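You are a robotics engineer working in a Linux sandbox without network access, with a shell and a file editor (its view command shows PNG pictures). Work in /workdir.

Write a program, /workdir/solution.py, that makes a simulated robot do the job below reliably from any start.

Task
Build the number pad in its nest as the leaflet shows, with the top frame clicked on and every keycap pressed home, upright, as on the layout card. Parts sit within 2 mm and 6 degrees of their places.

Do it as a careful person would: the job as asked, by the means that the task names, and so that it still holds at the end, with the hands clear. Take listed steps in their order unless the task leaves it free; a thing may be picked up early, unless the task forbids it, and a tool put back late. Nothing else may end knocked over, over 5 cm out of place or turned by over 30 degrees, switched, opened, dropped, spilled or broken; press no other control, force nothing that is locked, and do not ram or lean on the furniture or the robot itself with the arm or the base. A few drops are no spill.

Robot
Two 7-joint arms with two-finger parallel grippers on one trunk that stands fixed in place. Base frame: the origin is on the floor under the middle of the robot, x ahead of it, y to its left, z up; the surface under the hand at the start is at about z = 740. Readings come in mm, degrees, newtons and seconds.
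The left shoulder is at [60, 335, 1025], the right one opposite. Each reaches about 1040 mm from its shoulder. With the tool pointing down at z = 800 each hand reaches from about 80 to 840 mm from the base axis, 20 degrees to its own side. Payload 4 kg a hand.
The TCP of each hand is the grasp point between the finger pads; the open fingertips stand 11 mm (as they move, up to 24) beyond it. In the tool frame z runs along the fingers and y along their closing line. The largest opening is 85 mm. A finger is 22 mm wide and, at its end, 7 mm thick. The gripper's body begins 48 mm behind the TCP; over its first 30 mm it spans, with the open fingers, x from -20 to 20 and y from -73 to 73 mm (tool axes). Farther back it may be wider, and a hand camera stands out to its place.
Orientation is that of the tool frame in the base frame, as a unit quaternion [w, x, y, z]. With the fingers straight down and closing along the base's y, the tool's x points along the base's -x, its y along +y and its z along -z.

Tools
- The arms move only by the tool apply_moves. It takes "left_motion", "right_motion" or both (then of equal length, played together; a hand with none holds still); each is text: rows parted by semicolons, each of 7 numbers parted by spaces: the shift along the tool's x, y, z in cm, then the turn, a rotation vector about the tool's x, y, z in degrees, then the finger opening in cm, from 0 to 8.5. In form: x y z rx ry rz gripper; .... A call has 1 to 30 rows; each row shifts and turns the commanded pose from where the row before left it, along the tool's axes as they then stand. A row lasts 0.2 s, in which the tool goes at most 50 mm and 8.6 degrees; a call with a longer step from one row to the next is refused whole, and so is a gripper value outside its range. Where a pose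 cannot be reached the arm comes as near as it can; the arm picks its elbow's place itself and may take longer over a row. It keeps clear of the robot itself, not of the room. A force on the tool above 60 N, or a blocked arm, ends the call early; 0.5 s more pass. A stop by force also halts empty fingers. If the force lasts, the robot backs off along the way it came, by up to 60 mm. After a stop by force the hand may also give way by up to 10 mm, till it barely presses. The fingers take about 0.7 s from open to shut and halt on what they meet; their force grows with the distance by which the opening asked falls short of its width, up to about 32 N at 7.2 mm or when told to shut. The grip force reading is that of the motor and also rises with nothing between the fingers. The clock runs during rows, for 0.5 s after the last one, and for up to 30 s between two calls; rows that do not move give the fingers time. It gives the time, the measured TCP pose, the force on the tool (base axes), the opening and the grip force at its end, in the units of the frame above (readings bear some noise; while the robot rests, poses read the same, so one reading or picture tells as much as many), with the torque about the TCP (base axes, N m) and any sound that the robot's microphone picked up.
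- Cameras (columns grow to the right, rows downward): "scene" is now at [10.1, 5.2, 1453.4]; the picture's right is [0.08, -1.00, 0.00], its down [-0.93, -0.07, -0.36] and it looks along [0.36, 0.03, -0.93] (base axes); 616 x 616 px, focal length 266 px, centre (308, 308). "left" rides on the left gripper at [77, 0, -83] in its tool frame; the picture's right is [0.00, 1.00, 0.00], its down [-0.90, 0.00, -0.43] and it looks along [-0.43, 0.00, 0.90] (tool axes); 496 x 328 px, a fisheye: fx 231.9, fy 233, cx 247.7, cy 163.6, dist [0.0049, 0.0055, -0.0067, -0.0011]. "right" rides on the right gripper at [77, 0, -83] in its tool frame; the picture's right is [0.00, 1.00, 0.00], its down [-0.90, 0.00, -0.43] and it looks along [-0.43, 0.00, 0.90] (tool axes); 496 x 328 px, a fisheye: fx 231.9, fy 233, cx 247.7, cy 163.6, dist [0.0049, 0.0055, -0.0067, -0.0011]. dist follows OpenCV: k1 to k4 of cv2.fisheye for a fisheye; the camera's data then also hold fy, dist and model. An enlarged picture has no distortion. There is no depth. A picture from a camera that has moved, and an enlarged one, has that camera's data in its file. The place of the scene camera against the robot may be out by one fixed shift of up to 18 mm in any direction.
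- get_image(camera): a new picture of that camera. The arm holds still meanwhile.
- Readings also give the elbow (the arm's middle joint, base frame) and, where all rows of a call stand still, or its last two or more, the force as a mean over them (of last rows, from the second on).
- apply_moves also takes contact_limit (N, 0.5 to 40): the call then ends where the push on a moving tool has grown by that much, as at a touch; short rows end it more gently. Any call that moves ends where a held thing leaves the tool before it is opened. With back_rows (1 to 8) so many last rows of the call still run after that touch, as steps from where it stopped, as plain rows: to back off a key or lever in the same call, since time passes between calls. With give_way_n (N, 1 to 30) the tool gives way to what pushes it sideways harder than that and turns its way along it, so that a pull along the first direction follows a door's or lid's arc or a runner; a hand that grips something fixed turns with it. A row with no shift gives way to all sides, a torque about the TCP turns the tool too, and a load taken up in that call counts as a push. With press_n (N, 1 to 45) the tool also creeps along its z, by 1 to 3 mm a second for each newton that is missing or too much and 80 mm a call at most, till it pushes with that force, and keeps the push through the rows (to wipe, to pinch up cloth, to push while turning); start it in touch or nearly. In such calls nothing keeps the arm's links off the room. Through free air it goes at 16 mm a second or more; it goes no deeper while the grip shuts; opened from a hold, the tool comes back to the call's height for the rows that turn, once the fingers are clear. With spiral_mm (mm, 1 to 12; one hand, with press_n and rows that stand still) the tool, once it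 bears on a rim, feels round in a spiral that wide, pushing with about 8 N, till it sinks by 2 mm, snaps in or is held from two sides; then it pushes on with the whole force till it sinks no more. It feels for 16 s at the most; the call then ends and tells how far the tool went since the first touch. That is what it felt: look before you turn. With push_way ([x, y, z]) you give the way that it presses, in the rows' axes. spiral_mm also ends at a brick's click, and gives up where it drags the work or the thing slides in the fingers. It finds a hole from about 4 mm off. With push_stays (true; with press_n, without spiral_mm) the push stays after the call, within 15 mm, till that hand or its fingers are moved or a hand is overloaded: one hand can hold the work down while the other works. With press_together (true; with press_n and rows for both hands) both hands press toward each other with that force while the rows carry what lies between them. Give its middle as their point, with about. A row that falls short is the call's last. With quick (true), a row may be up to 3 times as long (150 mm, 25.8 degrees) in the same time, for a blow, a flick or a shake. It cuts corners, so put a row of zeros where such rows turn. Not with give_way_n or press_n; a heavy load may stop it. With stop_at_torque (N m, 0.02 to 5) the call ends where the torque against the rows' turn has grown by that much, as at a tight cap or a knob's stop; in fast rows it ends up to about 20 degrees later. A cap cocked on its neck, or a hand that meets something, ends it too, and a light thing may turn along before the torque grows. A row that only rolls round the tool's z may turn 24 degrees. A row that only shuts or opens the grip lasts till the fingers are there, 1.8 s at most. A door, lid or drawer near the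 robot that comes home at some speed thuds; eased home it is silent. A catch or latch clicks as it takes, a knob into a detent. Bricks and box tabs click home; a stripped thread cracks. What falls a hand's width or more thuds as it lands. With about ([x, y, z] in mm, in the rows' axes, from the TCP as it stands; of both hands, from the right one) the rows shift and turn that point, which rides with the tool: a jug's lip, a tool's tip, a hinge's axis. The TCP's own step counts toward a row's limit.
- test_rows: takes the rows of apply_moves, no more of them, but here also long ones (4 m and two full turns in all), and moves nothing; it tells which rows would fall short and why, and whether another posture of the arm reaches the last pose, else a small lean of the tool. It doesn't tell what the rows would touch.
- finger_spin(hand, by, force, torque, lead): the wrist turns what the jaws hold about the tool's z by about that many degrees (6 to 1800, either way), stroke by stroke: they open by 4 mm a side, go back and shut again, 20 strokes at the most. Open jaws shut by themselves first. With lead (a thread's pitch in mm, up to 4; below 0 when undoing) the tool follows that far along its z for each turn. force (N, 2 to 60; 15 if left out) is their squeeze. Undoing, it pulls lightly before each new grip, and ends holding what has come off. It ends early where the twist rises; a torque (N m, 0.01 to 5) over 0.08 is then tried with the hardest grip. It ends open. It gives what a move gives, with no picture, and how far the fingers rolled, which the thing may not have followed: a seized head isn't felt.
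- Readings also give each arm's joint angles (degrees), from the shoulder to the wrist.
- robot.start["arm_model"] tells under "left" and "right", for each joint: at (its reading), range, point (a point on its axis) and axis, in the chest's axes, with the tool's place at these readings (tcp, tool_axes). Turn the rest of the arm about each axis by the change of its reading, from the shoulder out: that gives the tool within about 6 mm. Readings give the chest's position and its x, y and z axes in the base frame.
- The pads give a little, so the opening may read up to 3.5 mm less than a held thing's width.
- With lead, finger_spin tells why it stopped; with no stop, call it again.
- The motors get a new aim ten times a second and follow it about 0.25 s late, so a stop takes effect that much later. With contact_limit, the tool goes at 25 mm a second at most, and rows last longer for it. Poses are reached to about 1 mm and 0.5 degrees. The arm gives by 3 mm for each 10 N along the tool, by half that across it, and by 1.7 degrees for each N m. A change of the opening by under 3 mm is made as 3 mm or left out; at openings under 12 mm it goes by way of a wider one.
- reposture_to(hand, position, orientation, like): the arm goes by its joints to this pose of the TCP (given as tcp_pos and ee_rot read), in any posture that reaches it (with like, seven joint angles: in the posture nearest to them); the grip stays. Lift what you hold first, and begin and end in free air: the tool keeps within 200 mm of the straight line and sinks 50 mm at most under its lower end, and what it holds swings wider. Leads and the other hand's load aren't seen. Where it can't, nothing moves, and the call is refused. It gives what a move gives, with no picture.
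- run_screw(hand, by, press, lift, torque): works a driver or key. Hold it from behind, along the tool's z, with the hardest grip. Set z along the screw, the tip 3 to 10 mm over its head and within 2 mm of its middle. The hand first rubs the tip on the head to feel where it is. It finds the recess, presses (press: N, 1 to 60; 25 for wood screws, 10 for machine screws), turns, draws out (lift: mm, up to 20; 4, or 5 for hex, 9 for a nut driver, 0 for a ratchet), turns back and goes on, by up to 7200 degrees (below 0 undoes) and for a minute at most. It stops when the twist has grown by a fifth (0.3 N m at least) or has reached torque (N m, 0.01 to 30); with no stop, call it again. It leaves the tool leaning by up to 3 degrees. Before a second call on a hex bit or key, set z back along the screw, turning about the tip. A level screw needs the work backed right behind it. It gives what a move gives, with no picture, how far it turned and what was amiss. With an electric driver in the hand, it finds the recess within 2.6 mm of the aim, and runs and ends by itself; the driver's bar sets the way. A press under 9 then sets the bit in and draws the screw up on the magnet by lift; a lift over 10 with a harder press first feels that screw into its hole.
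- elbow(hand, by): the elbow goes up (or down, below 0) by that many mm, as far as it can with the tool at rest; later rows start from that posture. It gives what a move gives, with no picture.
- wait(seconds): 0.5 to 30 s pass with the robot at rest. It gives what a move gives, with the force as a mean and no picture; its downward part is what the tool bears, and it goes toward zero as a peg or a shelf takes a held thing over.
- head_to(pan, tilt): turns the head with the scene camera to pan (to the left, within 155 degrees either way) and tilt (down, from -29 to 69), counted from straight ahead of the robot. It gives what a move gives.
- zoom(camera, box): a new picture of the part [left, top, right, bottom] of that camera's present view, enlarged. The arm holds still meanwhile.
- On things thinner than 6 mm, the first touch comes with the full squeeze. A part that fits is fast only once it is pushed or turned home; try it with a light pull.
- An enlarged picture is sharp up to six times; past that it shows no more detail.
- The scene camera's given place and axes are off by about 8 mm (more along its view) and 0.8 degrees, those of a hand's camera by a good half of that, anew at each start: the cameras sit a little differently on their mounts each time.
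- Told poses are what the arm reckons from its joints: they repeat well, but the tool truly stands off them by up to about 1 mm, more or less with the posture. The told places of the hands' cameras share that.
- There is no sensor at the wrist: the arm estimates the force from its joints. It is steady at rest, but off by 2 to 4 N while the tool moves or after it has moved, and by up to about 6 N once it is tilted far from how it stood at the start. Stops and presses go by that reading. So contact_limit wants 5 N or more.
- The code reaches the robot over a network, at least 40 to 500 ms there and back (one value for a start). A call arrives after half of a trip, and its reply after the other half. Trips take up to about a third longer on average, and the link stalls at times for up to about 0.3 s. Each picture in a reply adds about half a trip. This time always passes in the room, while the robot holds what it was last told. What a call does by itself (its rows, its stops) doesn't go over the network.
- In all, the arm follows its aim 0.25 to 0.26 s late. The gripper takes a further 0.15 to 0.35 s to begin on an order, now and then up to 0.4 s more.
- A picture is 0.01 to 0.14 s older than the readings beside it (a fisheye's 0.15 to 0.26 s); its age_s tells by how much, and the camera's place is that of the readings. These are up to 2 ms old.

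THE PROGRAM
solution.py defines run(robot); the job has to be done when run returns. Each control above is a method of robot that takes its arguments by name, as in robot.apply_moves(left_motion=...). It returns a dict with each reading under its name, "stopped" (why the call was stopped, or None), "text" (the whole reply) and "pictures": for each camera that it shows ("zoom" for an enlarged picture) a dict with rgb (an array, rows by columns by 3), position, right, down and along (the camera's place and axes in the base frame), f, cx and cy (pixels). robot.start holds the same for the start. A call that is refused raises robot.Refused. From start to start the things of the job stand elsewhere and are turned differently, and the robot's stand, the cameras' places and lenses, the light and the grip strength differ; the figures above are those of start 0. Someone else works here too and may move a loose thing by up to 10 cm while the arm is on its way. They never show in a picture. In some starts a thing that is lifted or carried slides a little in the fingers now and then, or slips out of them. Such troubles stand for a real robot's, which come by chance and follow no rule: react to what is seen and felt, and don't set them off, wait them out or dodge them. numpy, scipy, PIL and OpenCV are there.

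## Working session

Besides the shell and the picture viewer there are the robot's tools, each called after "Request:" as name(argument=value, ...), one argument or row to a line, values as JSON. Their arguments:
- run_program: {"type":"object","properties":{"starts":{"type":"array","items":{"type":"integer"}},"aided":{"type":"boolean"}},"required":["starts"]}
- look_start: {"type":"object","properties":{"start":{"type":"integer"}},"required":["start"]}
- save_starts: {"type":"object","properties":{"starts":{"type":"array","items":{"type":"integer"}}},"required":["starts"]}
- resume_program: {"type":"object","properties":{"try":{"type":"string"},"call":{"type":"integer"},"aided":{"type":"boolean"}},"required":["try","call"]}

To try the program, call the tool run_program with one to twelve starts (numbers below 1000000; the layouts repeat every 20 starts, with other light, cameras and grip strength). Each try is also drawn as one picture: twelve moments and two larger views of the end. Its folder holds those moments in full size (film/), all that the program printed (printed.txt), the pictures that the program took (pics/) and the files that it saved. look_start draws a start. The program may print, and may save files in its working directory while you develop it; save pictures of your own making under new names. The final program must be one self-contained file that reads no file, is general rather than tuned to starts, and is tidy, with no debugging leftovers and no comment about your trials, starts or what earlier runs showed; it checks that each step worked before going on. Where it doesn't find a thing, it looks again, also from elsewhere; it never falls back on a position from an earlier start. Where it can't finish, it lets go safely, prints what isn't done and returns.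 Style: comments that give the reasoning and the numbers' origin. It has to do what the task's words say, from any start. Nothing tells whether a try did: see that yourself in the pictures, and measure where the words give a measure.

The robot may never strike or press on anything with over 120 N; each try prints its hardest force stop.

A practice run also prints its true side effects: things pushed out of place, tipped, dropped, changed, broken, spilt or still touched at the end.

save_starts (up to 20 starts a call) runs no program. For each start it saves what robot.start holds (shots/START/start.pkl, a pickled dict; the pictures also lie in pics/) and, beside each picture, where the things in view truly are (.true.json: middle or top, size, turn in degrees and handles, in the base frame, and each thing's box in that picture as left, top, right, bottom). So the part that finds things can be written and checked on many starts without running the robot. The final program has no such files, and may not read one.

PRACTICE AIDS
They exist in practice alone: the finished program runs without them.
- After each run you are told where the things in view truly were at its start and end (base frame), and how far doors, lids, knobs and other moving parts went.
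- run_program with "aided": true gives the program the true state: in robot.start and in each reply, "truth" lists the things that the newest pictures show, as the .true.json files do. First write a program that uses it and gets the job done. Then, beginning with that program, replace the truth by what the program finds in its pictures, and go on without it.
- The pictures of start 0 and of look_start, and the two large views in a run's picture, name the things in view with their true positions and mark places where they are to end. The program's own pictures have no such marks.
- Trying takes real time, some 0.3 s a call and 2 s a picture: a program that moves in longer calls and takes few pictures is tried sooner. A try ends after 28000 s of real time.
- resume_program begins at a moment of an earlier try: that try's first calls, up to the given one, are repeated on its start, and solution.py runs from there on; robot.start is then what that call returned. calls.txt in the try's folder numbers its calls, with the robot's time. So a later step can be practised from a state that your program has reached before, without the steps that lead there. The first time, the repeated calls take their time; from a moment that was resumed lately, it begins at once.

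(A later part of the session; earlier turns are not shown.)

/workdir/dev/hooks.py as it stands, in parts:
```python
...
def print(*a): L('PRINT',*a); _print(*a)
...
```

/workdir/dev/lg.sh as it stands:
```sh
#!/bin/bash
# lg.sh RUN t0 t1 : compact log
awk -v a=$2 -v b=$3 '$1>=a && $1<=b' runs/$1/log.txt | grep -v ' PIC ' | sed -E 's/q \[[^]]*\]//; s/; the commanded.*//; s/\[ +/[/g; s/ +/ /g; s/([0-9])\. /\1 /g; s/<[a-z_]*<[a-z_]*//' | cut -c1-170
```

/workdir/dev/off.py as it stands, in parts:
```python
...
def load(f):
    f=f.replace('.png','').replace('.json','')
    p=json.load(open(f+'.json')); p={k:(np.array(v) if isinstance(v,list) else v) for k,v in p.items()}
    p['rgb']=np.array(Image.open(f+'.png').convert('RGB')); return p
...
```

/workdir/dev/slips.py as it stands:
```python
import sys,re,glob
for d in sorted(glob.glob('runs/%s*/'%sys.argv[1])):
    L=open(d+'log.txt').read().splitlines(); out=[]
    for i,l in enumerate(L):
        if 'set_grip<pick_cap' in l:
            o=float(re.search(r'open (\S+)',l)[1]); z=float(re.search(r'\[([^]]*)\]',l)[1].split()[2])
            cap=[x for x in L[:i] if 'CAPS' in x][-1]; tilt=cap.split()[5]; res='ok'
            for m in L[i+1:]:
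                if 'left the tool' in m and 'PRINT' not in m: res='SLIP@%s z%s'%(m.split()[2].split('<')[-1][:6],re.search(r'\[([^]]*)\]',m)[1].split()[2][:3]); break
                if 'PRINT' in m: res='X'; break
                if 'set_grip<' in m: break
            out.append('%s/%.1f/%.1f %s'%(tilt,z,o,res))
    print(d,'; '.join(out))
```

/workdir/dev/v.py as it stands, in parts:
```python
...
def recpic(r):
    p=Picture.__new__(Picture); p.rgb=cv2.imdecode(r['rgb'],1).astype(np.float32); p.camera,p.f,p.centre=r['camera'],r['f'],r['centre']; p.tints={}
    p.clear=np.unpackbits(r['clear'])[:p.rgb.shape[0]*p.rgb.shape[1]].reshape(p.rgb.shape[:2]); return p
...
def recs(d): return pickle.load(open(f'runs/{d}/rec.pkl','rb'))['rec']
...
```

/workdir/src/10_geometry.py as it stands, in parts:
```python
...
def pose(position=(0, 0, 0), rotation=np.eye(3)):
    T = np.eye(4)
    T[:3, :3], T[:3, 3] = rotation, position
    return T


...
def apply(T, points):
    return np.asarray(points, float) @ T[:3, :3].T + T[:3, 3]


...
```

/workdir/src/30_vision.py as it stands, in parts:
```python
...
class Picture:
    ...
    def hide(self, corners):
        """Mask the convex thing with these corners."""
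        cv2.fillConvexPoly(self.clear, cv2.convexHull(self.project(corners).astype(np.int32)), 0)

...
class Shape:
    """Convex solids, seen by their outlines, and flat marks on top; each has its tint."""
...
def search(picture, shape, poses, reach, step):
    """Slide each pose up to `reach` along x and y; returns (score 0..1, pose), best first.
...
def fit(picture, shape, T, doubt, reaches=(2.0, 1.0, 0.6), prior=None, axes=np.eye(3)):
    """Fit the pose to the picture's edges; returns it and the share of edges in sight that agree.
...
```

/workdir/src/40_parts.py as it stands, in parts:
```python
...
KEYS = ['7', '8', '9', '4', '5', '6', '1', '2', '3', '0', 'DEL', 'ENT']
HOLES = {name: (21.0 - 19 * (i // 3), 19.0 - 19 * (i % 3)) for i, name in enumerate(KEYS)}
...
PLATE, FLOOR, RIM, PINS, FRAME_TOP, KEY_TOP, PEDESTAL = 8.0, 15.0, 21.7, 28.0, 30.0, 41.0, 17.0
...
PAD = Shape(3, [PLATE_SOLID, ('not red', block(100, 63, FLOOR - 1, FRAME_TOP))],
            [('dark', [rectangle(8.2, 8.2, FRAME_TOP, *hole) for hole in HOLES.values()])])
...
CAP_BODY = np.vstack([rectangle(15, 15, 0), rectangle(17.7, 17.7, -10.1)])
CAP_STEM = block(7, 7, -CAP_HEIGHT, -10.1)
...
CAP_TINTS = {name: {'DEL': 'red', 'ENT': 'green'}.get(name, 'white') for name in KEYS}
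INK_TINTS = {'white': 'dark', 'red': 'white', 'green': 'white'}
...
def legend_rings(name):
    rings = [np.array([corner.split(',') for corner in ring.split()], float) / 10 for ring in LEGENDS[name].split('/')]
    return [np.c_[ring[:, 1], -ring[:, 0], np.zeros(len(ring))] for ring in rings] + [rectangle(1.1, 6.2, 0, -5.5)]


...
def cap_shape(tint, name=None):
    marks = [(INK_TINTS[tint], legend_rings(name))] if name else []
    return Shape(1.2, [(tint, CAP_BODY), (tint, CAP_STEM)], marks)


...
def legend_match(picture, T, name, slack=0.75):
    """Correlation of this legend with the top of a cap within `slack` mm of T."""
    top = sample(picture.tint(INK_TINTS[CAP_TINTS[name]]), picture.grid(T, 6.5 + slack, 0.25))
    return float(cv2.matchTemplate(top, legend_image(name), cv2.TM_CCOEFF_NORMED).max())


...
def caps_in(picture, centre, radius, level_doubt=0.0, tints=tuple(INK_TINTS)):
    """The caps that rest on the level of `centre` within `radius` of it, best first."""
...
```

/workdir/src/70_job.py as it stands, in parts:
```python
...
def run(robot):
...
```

```bash
cd /workdir
T=$(grep 'passed its limit' runs/011_start0/log.txt | head -1 | awk '{print int($1)}'); dev/lg.sh 011_start0 $((T-7)) $((T+1)); echo; grep -B4 -m1 'fell short' runs/011_start0/log.txt | cut -c1-190; echo; T=$(grep 'not in the fingers' runs/011_start6/log.txt | head -1 | awk '{print int($1)}'); dev/lg.sh 011_start6 $((T-9)) $((T+1)); cat > dev/err.py <<'EOF'
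import sys,re,glob,numpy as np
np.set_printoptions(precision=2,suppress=True)
pairs={};prev=None
for d in sorted(glob.glob('runs/%s*/'%sys.argv[1])):
    for l in open(d+'log.txt'):
        m=re.match(r'\s*\S+\s+([lr]) (\S+) \[([^]]*)\] yaw \S+ err \[([^]]*)\]',l)
        if not m:
            if 'press_n' in l or ' press<' in l: prev=None
            continue
        p=np.array(m[3].split(),float); e=np.array(m[4].split(),float)
        if 'stopped' in l or np.abs(e).max()>3: prev=None; continue
        if prev and prev[0]==m[1]:
            dist=np.linalg.norm(p-e-prev[1]); k=('lower' if 'lower' in m[2] else 'move',int(np.digitize(dist,[2,8,20,70])))
            pairs.setdefault(k,[]).append(np.r_[prev[2],e])
        prev=(m[1],p,e)
for k in sorted(pairs):
    a=np.array(pairs[k]); print(k,len(a),'mean',a[:,3:].mean(0),'sd',a[:,3:].std(0),'corr',np.array([np.corrcoef(a[:,i],a[:,3+i])[0,1] for i in range(3)]))
EOF
python3 dev/err.py 011
```

```text
 521.8 l go [274.5 -223 828.2] yaw -70 err [-1.58 0.63 -1.9 ] open 30.0 F [2 -0 1.] 
 521.8 CAPS z740 4 w 0 1.23 [276.2 -224.6 741.9]
 524.1 l go [276.6 -224.7 794 ] yaw -70 err [0.44 -0.14 0.09] open 30.0 F [2 0 1.] 
 525.9 l lower [276.5 -224.1 780.6] yaw -69 err [0.34 0.46 0.69] open 30.0 F [2 -2 0.] 
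 527.4 l set_grip [276.4 -225.9 782.9] yaw -69 open 0.0 F [1 0 3.] stopped in row 1 (left hand): the force on the tool passed its limit at 60 N (the readings are from aft
 527.4 PRINT key 4: stopped in row 1 (left hand): the force on the tool passed its limit at 60 N (the readings are from after the stop)

1505.9   r park<use<fit_key [ 330.1 -428.9 1001.3] yaw -45 err [0.1 1.1 1.3] open 0.0 F [1. 1. 1.] q [  7   0  28 116   0  64 155]  
1510.9   l go<travel<fit_key [ 284.2 -307.6  836.5] yaw 119 err [-0.04 41.77  6.4 ] open 30.0 F [ 2. -0. -1.] q [ 68  62 -10  42   9  76 -14]  
1512.1   l go<travel<fit_key [ 284.4 -307.2  836.5] yaw 119 err [ 0.16 42.17  6.4 ] open 30.0 F [ 2. -1. -1.] q [ 67  62 -10  42   9  76 -13]  
1513.1   l go<travel<fit_key [ 284.4 -307.1  836.3] yaw 119 err [ 0.16 42.27  6.2 ] open 30.0 F [ 2. -1. -1.] q [ 67  62 -10  42   9  76 -13]  
1513.1 PRINT key ENT: the left arm fell short

 75.0 l go [464.9 109.8 829.3] yaw -3 err [0.52 0.4 -0.6 ] open 69.2 F [-2 2 -0.] 
 75.0 FIT view_layer 1.00 [463.69 110.41 756.27 -0.16 0.15 -3.1 ] d [0.31 0.02 -0.27 -0.15 0.16 -0.13]
 75.0 FIT view_layer 1.00 [463.68 110.41 756.29 -0.17 0.16 -3.1 ] d [0.3 0.02 -6.24 0.21 7.36 -0.15]
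 75.9 l go [464 110 786.8] yaw -3 err [0.31 -0.41 0.53] open 69.2 F [-0 -0 1.] 
 77.5 l lower [463.1 110.8 772.5] yaw -3 err [-0.59 0.39 0.23] open 69.2 F [-0 0 0.] 
 78.7 l set_grip [463.1 110.8 772.5] yaw -3 open 54.4 F [-0 0 0.] 
 80.3 l go [463.6 110.9 830.5] yaw -3 err [0.5 0.1 0.6] open 54.4 F [0 2 -1.] 
 81.5 l set_grip [463.7 110.9 830.5] yaw -3 open 69.6 F [0 2 -1.] 
 81.5 PRINT the blue dome sheet: not in the fingers
 81.5 == lay blue dome sheet
('lower', 1) 37 mean [-0.07 -0.03  0.12] sd [0.32 0.35 0.44] corr [-0.46 -0.42 -0.6 ]
('lower', 2) 197 mean [0.01 0.02 0.14] sd [0.44 0.43 0.59] corr [-0.44 -0.48 -0.52]
('move', 0) 207 mean [ 0.   -0.02 -0.11] sd [0.47 0.45 0.57] corr [-0.59 -0.53 -0.56]
('move', 1) 66 mean [ 0.02  0.   -0.03] sd [0.41 0.39 0.57] corr [-0.56 -0.42 -0.43]
('move', 2) 163 mean [ 0.   -0.04  0.  ] sd [0.41 0.42 0.44] corr [-0.44 -0.53 -0.46]
('move', 3) 480 mean [-0.01  0.02  0.04] sd [0.44 0.46 0.58] corr [-0.26 -0.35 -0.32]
('move', 4) 179 mean [-0.03  0.01 -0.29] sd [0.84 0.63 0.89] corr [-0.28 -0.23 -0.21]
```

```bash
cd /workdir && dev/lg.sh 011_start6 81.5 96 | grep -E 'FIT|set_grip|lower' | head; cat > dev/a10.py <<'EOF'
exec(open('dev/v.py').read().split("if __name__")[0])
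for d in ('011_start0','011_start3','011_start6','011_start7'):
    out=[]
    for r in recs(d):
        if r['who'].startswith('look<view_cap') or r['who'].startswith('view_cap'):
            p=recpic(r); table=r['nest'][r['cam']=='right'][2,3]
            for c in caps_in(p,np.r_[r['point'][:2],table],20,0)[:1]:
                if c.name:
                    a=fit(p,cap_shape(c.tint),c.pose,[9,9,9,0,0,5],(1,.6))[0]; b=fit(p,cap_shape(c.tint,c.name),c.pose,[9,9,9,0,0,5],(.8,.5))[0]
                    e=fit(p,Shape(.8,marks=[(INK_TINTS[c.tint],legend_rings(c.name))]),c.pose,[9,9,9,0,0,5],(.8,.5))[0]
                    out.append([(x-c.pose)[2,3] for x in(a,b,e)]+[c.score])
    out=np.array(out); print(d,len(out),out.mean(0),out.std(0),out[:,3].min())
EOF
python3 dev/a10.py; grep -h 'FIT insert' runs/011*/log.txt | sed -E 's/.*insert ([0-9.]+) .* d \[([^]]*)\]/\1 \2/' | python3 -c "
import sys,numpy as np
np.set_printoptions(precision=2,suppress=True)
a=np.loadtxt(sys.stdin); print(len(a),a.mean(0),a.std(0),a.min(0),a.max(0),sep='\n')"; grep -h 'FIT place_layer' runs/011*/log.txt | sed -E 's/.*layer ([0-9.]+) .* d \[([^]]*)\]/\1 \2/' | tr -s ' '
```

```text
 81.5 l set_grip [463.7 110.9 830.5] yaw -3 open 69.6 F [0 2 -1.] 
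 84.2 FIT find_layer 1.00 [465.45 110.29 756.31 -0 -0 -4.58] d [0.13 0.23 -0.59 -0 -0 -0.58]
 87.8 FIT view_layer 1.00 [464.47 110.58 756.19 -0.12 0.16 -5.34] d [0.02 0.29 -0.13 -0.11 0.16 -0.76]
 87.8 FIT view_layer 1.00 [464.46 110.58 756.21 -0.14 0.17 -5.34] d [0.01 0.29 -6.1 0.49 7.35 -0.77]
 90.3 l lower [463.5 111.3 772.4] yaw -5 err [-0.97 0.72 0.21] open 69.6 F [0 -0 1.] 
 91.5 l set_grip [463.6 111.2 772.5] yaw -5 open 56.4 F [0 0 1.] 
 96.0 FIT place_layer 1.00 [459.94 -73.43 775.48 0 -0.24 0.03] d [-0.33 0.72 -0.59 -0.13 -0.05 -0.33]
 96.0 FIT refit_nest 0.99 [459.89 -74.6 739.34 0 0.01 -0.5 ] d [0.58 0.34 -0.56 0 0.01 -0.03]
011_start0 32 [1.61 1.47 0.92 1.21] [0.35 0.31 0.52 0.02] 1.1562080383300781
011_start3 38 [1.59 1.45 0.9  1.2 ] [0.62 0.53 0.52 0.04] 1.051365852355957
011_start6 7 [1.79 1.55 0.74 1.22] [0.23 0.19 0.28 0.01] 1.2004464864730835
011_start7 17 [0.84 0.83 0.76 1.19] [0.71 0.56 0.54 0.1 ] 0.8179296851158142
35
[ 0.98 -0.11 -0.03  0.31  0.18 -0.18 -0.32]
[0.03 0.35 0.25 0.39 0.47 0.55 0.57]
[ 0.91 -1.04 -0.67 -0.77 -0.99 -1.39 -1.77]
[1.   0.67 0.63 1.13 1.45 0.75 0.89]
0.88 -0.3 0.58 0.79 -0.7 0.11 0.35
0.99 -0.23 -0.42 -0.72 -0.12 -0.08 -0.23
0.97 -0.29 0.06 0.02 -0.1 0.01 -0.18
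0.91 -0.08 0.8 -0.36 -0.78 0.38 0.52
0.99 -0.62 0.3 -0.32 0.23 0.09 0.07
0.90 -0.44 0.96 0.11 -1.03 -0.06 0.25
0.91 -0.94 -0.5 -0.38 0.67 0.11 1.45
1.00 -0.33 0.72 -0.59 -0.13 -0.05 -0.33
0.92 0.06 -0.42 -0.07 0.72 -0.04 0.12
0.89 -0.39 0.07 0.16 -1.45 0.22 0.13
0.99 0.18 0.38 -0.93 0.1 -0.15 -0.36
0.88 -0.33 -0.86 -0.26 0.73 -0.19 -0.15
```

```bash
cd /workdir && cat > dev/a11.py <<'EOF'
exec(open('dev/v.py').read().split("if __name__")[0])
for d in sys.argv[1:]:
    out=[]
    for r in recs(d):
        if r['who'].startswith('in_hole'):
            p=recpic(r); N=r['nest'][r['cam']=='right']; name=KEYS[len(r['done'])-3]; seat=N@pose((*HOLES[name],KEY_TOP+1)); t=CAP_TINTS[name]
            sh=cap_shape(t,name); T=search(p,sh,[seat],2,.3)[0][1]; T,a=fit(p,sh,T,[9,9,9,1,1,5],(.8,.5))
            for k in KEYS[:KEYS.index(name)+1]: p.hide(apply(N@pose((*HOLES[k],KEY_TOP)),np.vstack([CAP_BODY,CAP_STEM])*[1.15,1.15,1]))
            N2,b=fit(p,PAD,N,[1.5,1.5,.7,.15,.15,.4]); s2=N2@pose((*HOLES[name],KEY_TOP))
            out.append(np.r_[(T-s2)[:3,3]@r['tool'][:3,:3],a,b,(N2-N)[2,3],legend_match(recpic(r),seat,name,1.5)])
    out=np.array(out); print(d,len(out),out.mean(0),out.std(0),out.min(0)[3:])
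EOF
python3 dev/a11.py 011_start0 011_start3 011_start7; python3 dev/v.py 4 390 011_start7 place_layer view_layer; python3 - <<'EOF'
import subprocess,pickle
R=pickle.load(open('/workdir/runs/011_start7/rec.pkl','rb'))['rec']
n=[r['n'] for r in R if r['who'].startswith('place_layer')]+[[r['n'] for r in R if r['who'].startswith('view_layer')][3]]+[r['n'] for r in R if r['who'].startswith('insert')][4::3]+[r['n'] for r in R if r['who'].startswith('in_hole')][-1:]
subprocess.run(['python3','dev/v.py','4','390','011_start7']+[str(i) for i in n],cwd='/workdir')
EOF
```

```text
/workdir/dev/a11.py:11: RuntimeWarning: Mean of empty slice.
  out=np.array(out); print(d,len(out),out.mean(0),out.std(0),out.min(0)[3:])
numpy/_core/_methods.py:144: RuntimeWarning: invalid value encountered in scalar divide
  ret = ret.dtype.type(ret / rcount)
numpy/_core/_methods.py:222: RuntimeWarning: Degrees of freedom <= 0 for slice
  ret = _var(a, axis=axis, dtype=dtype, out=out, ddof=ddof,
numpy/_core/_methods.py:180: RuntimeWarning: invalid value encountered in divide
  arrmean = um.true_divide(arrmean, div, out=arrmean,
numpy/_core/_methods.py:214: RuntimeWarning: invalid value encountered in scalar divide
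  ret = ret.dtype.type(ret / rcount)
Traceback (most recent call last):
  File "/workdir/dev/a11.py", line 11, in <module>
    out=np.array(out); print(d,len(out),out.mean(0),out.std(0),out.min(0)[3:])
                                                               ~~~~~~~^^^
ValueError: zero-size array to reduction operation minimum which has no identity
Traceback (most recent call last):
  File "/workdir/dev/v.py", line 19, in <module>
    sheet(ims,int(sys.argv[1]))
    ~~~~~^^^^^^^^^^^^^^^^^^^^^^
  File "<string>", line 20, in sheet
ValueError: need at least one array to concatenate
Traceback (most recent call last):
  File "<stdin>", line 3, in <module>
IndexError: list index out of range
```

View /workdir/pics/a.png

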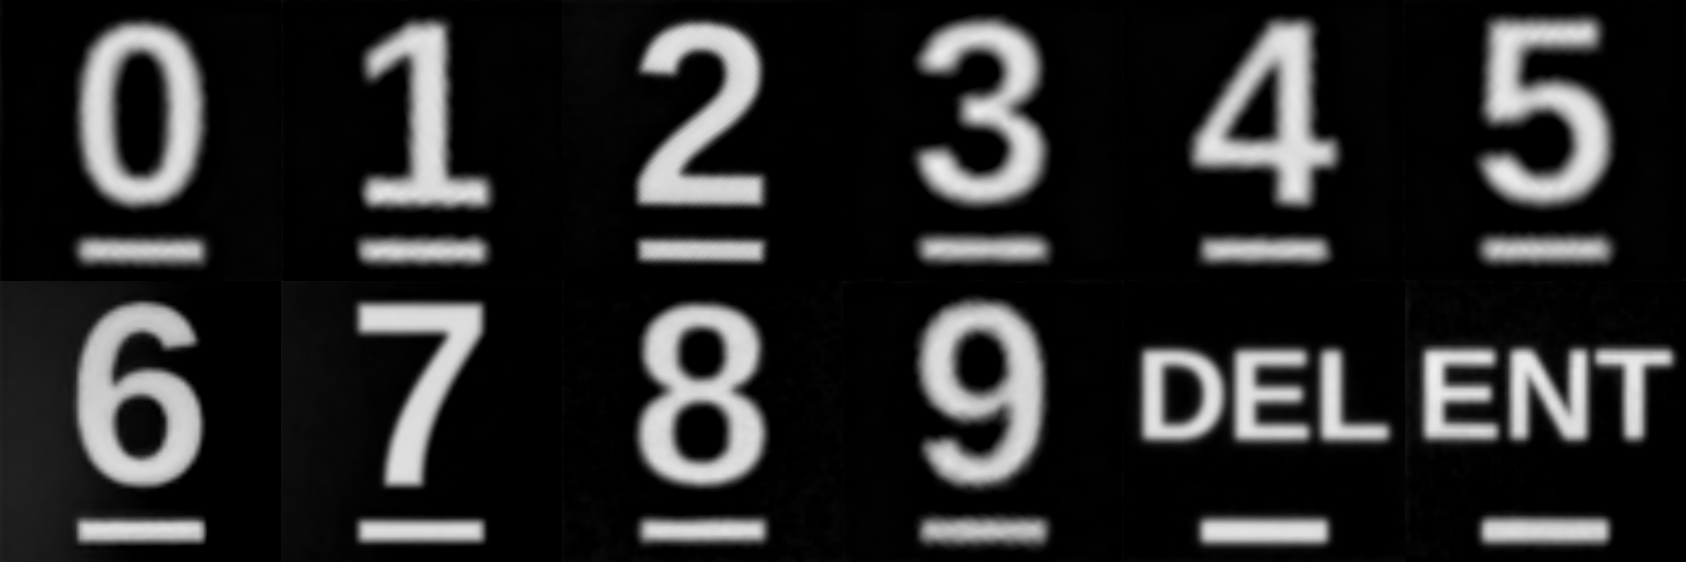

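```bash
cd /workdir; ls; cat build.sh; wc -l src/*.py
```

```text
__pycache__
build.sh
dev
mont.py
pics
runs
shots
solution.py
src
start0
#!/bin/bash
cd /workdir; cat src/*.py > solution.py; [ "$1" = dev ] && cat dev/hooks.py $2 >> solution.py; python3 -m py_compile solution.py && wc -l solution.py
   16 src/00_head.py
   66 src/10_geometry.py
  221 src/30_vision.py
  172 src/40_parts.py
  228 src/50_robot.py
   45 src/60_mat.py
  497 src/70_job.py
 1245 total
```

```bash
cd /workdir; cat src/00_head.py src/10_geometry.py src/30_vision.py
```

```text
"""Builds the number pad in its nest: membrane, dome sheet, top frame, then the keycaps by rows.

The scene camera finds the parts and reads the keycaps. Each hand camera is calibrated on the
nest and then does the fine work: it measures a part before the grip, measures it again in the
fingers together with its target, and checks it once it is in place.
"""
import re
from collections import namedtuple
from functools import cache, partial

import cv2
import numpy as np
from scipy.optimize import least_squares
from scipy.spatial.transform import Rotation

TABLE_Z = 740.0      # as the task gives it; each hand measures it again by touch


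# ------------------------------------------------------------------ geometry
# Poses are 4 x 4 matrices in the base frame, in mm; angles are in degrees.

def pose(position=(0, 0, 0), rotation=np.eye(3)):
    T = np.eye(4)
    T[:3, :3], T[:3, 3] = rotation, position
    return T


def turn(axis, angle):
    """Rotation matrix about 'x', 'y' or 'z'."""
    return Rotation.from_euler(axis, angle, degrees=True).as_matrix()


def flat(x, y, z, yaw=0.0):
    return pose((x, y, z), turn('z', yaw))


def nudge(step):
    """The pose of a shift (mm) and a rotation vector (degrees), six numbers."""
    return pose(step[:3], Rotation.from_rotvec(step[3:], degrees=True).as_matrix())


def apply(T, points):
    return np.asarray(points, float) @ T[:3, :3].T + T[:3, 3]


def raised(T, height):
    return pose((0, 0, height)) @ T


def rotvec(R):
    return Rotation.from_matrix(R[:3, :3]).as_rotvec(degrees=True)


def yaw_of(T):
    return float(np.degrees(np.arctan2(T[1, 0], T[0, 0])))


def tilt_of(T):
    return float(np.degrees(np.arccos(np.clip(T[2, 2], -1, 1))))


def wrap(angle, period=360.0):
    return (angle + period / 2) % period - period / 2


def apart(A, B):
    """Horizontal distance between two poses."""
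    return float(np.linalg.norm(A[:2, 3] - B[:2, 3]))


# Fingers straight down, closing along y, the hand camera on the -x side.
DOWN = pose(rotation=np.diag([-1.0, 1.0, -1.0]))


def tip_reach(opening):
    """How far the fingertips stand beyond the TCP: they swing on an arc."""
    return float(np.interp(opening, [0, 18, 30, 45, 57, 70, 85], [23.7, 24, 23.5, 21.8, 19.5, 16.1, 11]))


def tool_at(tips, opening):
    """Tool pose that puts the fingertips at the origin of `tips`, pointing along its -z."""
    return tips @ pose((0, 0, tip_reach(opening))) @ DOWN


# -------------------------------------------------------------------- vision
# Everything is found the same way: the edges of a small model are projected into a
# picture, slid over it for the best match, then fitted to a fraction of a pixel.

# Each edge is looked for in the tint that is higher on its inner side. Only steps in a
# tint count, never its level, so brightness and colour cast hardly matter.
TINTS = {
    'light': lambda r, g, b: (r + g + b) / 3,
    'dark': lambda r, g, b: -(r + g + b) / 3,
    'white': lambda r, g, b: np.minimum(r, np.minimum(g, b)),
    'red': lambda r, g, b: r - np.maximum(g, b),
    'green': lambda r, g, b: g - np.maximum(r, b),
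    'blue': lambda r, g, b: b,
    'not red': lambda r, g, b: np.maximum(g, b) - r,
}
FAINTEST_EDGE = 2.0      # grey levels a pixel; the cameras' grain stays under this


def sample(image, pixels):
    pixels = pixels.astype(np.float32)
    return cv2.remap(image, pixels[..., 0], pixels[..., 1], cv2.INTER_LINEAR, borderMode=cv2.BORDER_CONSTANT)


def camera_pose(data):
    return pose(data['position'], np.array([data['right'], data['down'], data['along']]).T)


class Picture:
    """An undistorted picture with its camera, and a mask of what isn't hidden in it."""

    def __init__(self, data, correction=np.eye(4)):
        self.rgb = data['rgb'].astype(np.float32)
        self.camera = correction @ camera_pose(data)
        self.f, self.centre = data['f'], np.array([data['cx'], data['cy']]) - 0.5
        self.clear = np.pad(np.ones(np.array(self.rgb.shape[:2]) - 8, np.uint8), 4)
        self.tints = {}

    def project(self, points):
        p = (points - self.camera[:3, 3]) @ self.camera[:3, :3]
        return self.centre + self.f * p[..., :2] / np.maximum(p[..., 2:], 1.0)

    def onto(self, pixels, z):
        """Where the rays through these pixels meet the level z."""
        xy = (np.asarray(pixels, float) - self.centre) / self.f
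        rays = np.concatenate([xy, np.ones_like(xy[..., :1])], -1) @ self.camera[:3, :3].T
        return self.camera[:3, 3] + rays * (z - self.camera[2, 3]) / rays[..., 2:]

    def scale(self, point):
        """Pixels a millimetre at that point."""
        return self.f / np.linalg.norm(point - self.camera[:3, 3])

    def tint(self, name):
        if name not in self.tints:
            self.tints[name] = TINTS[name](*cv2.split(cv2.GaussianBlur(self.rgb, (0, 0), 0.9)))
        return self.tints[name]

    def hide(self, corners):
        """Mask the convex thing with these corners."""
        cv2.fillConvexPoly(self.clear, cv2.convexHull(self.project(corners).astype(np.int32)), 0)

    def grid(self, T, half, step):
        """Pixels of a square grid on the xy plane of T: rows along its x, columns along its y."""
        ticks = np.arange(-half, half + step / 2, step)
        x, y = np.meshgrid(ticks, ticks, indexing='ij')
        return self.project(apply(T, np.stack([x, y, 0 * x], -1)))


def rectangle(length, width, z, x=0.0, y=0.0):
    """Corners, clockwise as seen from above."""
    return np.array([(x + a * length / 2, y + b * width / 2, z) for a, b in ((1, 1), (1, -1), (-1, -1), (-1, 1))])


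def block(length, width, bottom, top, x=0.0, y=0.0):
    return np.vstack([rectangle(length, width, bottom, x, y), rectangle(length, width, top, x, y)])


def disc(diameter, z, x, y):
    angles = np.radians(np.arange(0, -360, -30))
    return np.c_[x + diameter / 2 * np.cos(angles), y + diameter / 2 * np.sin(angles), np.full(12, z)]


def round_about(ring, spacing):
    """Evenly spaced points on a closed polygon, and its direction at each."""
    sides = np.roll(ring, -1, 0) - ring
    lengths = np.linalg.norm(sides, axis=1)
    ends = np.cumsum(lengths)
    count = max(4, round(ends[-1] / spacing))
    way = (np.arange(count) + 0.5) * ends[-1] / count
    side = np.searchsorted(ends, way)
    directions = sides[side] / lengths[side, None]
    return ring[side] + directions * (way - ends[side] + lengths[side])[:, None], directions


class Shape:
    """Convex solids, seen by their outlines, and flat marks on top; each has its tint."""

    def __init__(self, spacing, solids=(), marks=()):
        self.spacing, self.solids = spacing, solids
        self.marks = [(tint, *np.hstack([round_about(ring, spacing / 2) for ring in rings])) for tint, rings in marks]

    def edges(self, picture, T):
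        """A list of (tint, points, their pixels, outward normals in the picture)."""
        found, outlines = list(self.marks), []
        for tint, corners in self.solids:
            pixels = picture.project(apply(T, corners)).astype(np.float32)
            hull = cv2.convexHull(pixels, returnPoints=False)[:, 0]
            outlines.append((tint, corners[hull], pixels[hull]))
        for tint, ring, _ in outlines:
            points, directions = round_about(ring, self.spacing)
            pixels = picture.project(apply(T, points))
            keep = np.ones(len(points), bool)
            for other_tint, other_ring, hull in outlines:
                if other_tint == tint and other_ring is not ring:
                    # Solids of one tint merge: no edge shows where they overlap.
                    sides, offsets = np.roll(hull, -1, 0) - hull, pixels[:, None] - hull
                    keep &= (sides[:, 0] * offsets[..., 1] < sides[:, 1] * offsets[..., 0]).any(1)
            found.append((tint, points[keep], directions[keep]))
        edges = []
        for tint, points, directions in found:
            if len(points):
                pixels = picture.project(apply(T, points))
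                along = picture.project(apply(T, points + 0.1 * directions)) - pixels
                edges.append((tint, points, pixels, along[:, ::-1] * [1, -1] / np.linalg.norm(along, axis=1)[:, None]))
        return edges


def search(picture, shape, poses, reach, step):
    """Slide each pose up to `reach` along x and y; returns (score 0..1, pose), best first.

    The work is done on a level plan of the picture, where sliding is a shift of an array.
    """
    centre = poses[0][:3, 3]
    edges = [shape.edges(picture, T) for T in poses]
    plans = [[(tint, picture.onto(pixels, centre[2]), picture.onto(pixels + normals[:, ::-1] * [-1, 1], centre[2]))
              for tint, _, pixels, normals in e] for e in edges]
    shifts = round(reach / step)
    cells = shifts + 2 + int(max(np.abs(p - centre).max() for e in plans for _, p, _ in e) / step)
    grid = picture.grid(pose(centre), cells * step, step)
    blur = 0.6 * step * picture.scale(centre)
    clear = cv2.erode(sample(picture.clear, grid), np.ones((3, 3)))
    slopes, responses, results = {}, {}, []

    def response(tint, sector):
        """How much each cell looks like an edge that faces this one of 16 ways."""
        if tint not in slopes:
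            plan = sample(cv2.GaussianBlur(picture.tint(tint), (0, 0), blur), grid)
            dx, dy = np.gradient(plan)
            # Strong edges count no more than fair ones, and edges askew count little.
            slopes[tint] = np.arctan2(-dy, -dx), clear * np.tanh(np.hypot(dx, dy) / (2.5 * FAINTEST_EDGE)) ** 2
        if (tint, sector) not in responses:
            way, strength = slopes[tint]
            responses[tint, sector] = (strength * np.maximum(np.cos(way - sector * np.pi / 8), 0) ** 6).astype(np.float32)
        return responses[tint, sector]

    for T, plan_edges in zip(poses, plans):
        total, count = np.zeros((2 * shifts + 1,) * 2, np.float32), 0
        for tint, points, ahead in plan_edges:
            along = ahead - points
            sectors = np.round(np.arctan2(along[:, 0], -along[:, 1]) * 8 / np.pi).astype(int) % 16
            corners = np.round((points - centre)[:, :2] / step).astype(int) + cells - shifts
            for sector, (i, j) in zip(sectors, corners):
                total += response(tint, sector)[i:i + len(total), j:j + len(total)]
            count += len(points)
        best = np.array(np.unravel_index(total.argmax(), total.shape))
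        results.append((total.max() / count, pose((*(best - shifts) * step, 0)) @ T))
    return sorted(results, key=lambda result: -result[0])


def match_edges(picture, shape, T, reach):
    """Model points that have an edge within `reach` mm, with that edge's pixel and normal;
    and the number of points that were in sight."""
    span = int(reach * picture.scale(T[:3, 3])) + 2
    offsets = np.arange(-span, span + 1)
    matches, in_sight = [], 0
    for tint, points, pixels, normals in shape.edges(picture, T):
        lines = pixels[:, None] + offsets[:, None] * normals[:, None]
        profile = sample(picture.tint(tint), lines)
        fall = (profile[:, :-2] - profile[:, 2:]) / 2
        before, peak, after = fall[:, :-2], fall[:, 1:-1], fall[:, 2:]
        # Of several edges the strongest wins, with a lean toward the nearest.
        merit = peak * (peak >= before) * (peak > after) / (1 + (offsets[2:-2] / span) ** 2)
        row, k = np.arange(len(points)), merit.argmax(1)
        before, peak, after = before[row, k], peak[row, k], after[row, k]
        offset = offsets[2:-2][k] + (after - before) / np.maximum(2 * (2 * peak - before - after), 1e-3)
        seen = sample(picture.clear, lines).all(1)
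        good = seen & (merit[row, k] > FAINTEST_EDGE)
        matches.append(np.c_[points, pixels + offset[:, None] * normals, normals][good])
        in_sight += seen.sum()
    return np.vstack(matches), in_sight


def fit(picture, shape, T, doubt, reaches=(2.0, 1.0, 0.6), prior=None, axes=np.eye(3)):
    """Fit the pose to the picture's edges; returns it and the share of edges in sight that agree.

    `doubt` tells how far it may lie from `prior`: mm along and degrees about the three `axes`.
    """
    prior = T if prior is None else prior
    doubt = np.array(doubt, float) + 1e-4
    x = np.r_[(T - prior)[:3, 3] @ axes, rotvec(T[:3, :3] @ prior[:3, :3].T) @ axes]
    scale = picture.scale(T[:3, 3])

    def moved(x):
        return pose(prior[:3, 3] + axes @ x[:3], axes @ nudge(x)[:3, :3] @ axes.T @ prior[:3, :3])

    def misses(x):
        return ((picture.project(apply(moved(x), matches[:, :3])) - matches[:, 3:5]) * matches[:, 5:]).sum(1) / scale

    for reach in reaches:
        matches, in_sight = match_edges(picture, shape, moved(x), reach)
        if len(matches) < 12:
            return moved(x), 0.0
        for _ in range(4):
            miss = misses(x)
            J = np.array([(misses(x + d) - miss) / 0.01 for d in 0.01 * np.eye(6)]).T
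            # Stray edges fade out. Neighbouring points share their errors, so all of them
            # together count as some 25 readings good to half a pixel.
            weights = 25 / len(miss) * (2 * scale) ** 2 / (1 + (miss / (reach / 3)) ** 2) ** 2
            x = x - np.linalg.solve(J.T * weights @ J + np.diag(doubt ** -2), J.T * weights @ miss + x / doubt ** 2)
    return moved(x), float(np.sum(np.abs(misses(x)) < 0.2 + 0.6 / scale) / in_sight)
```

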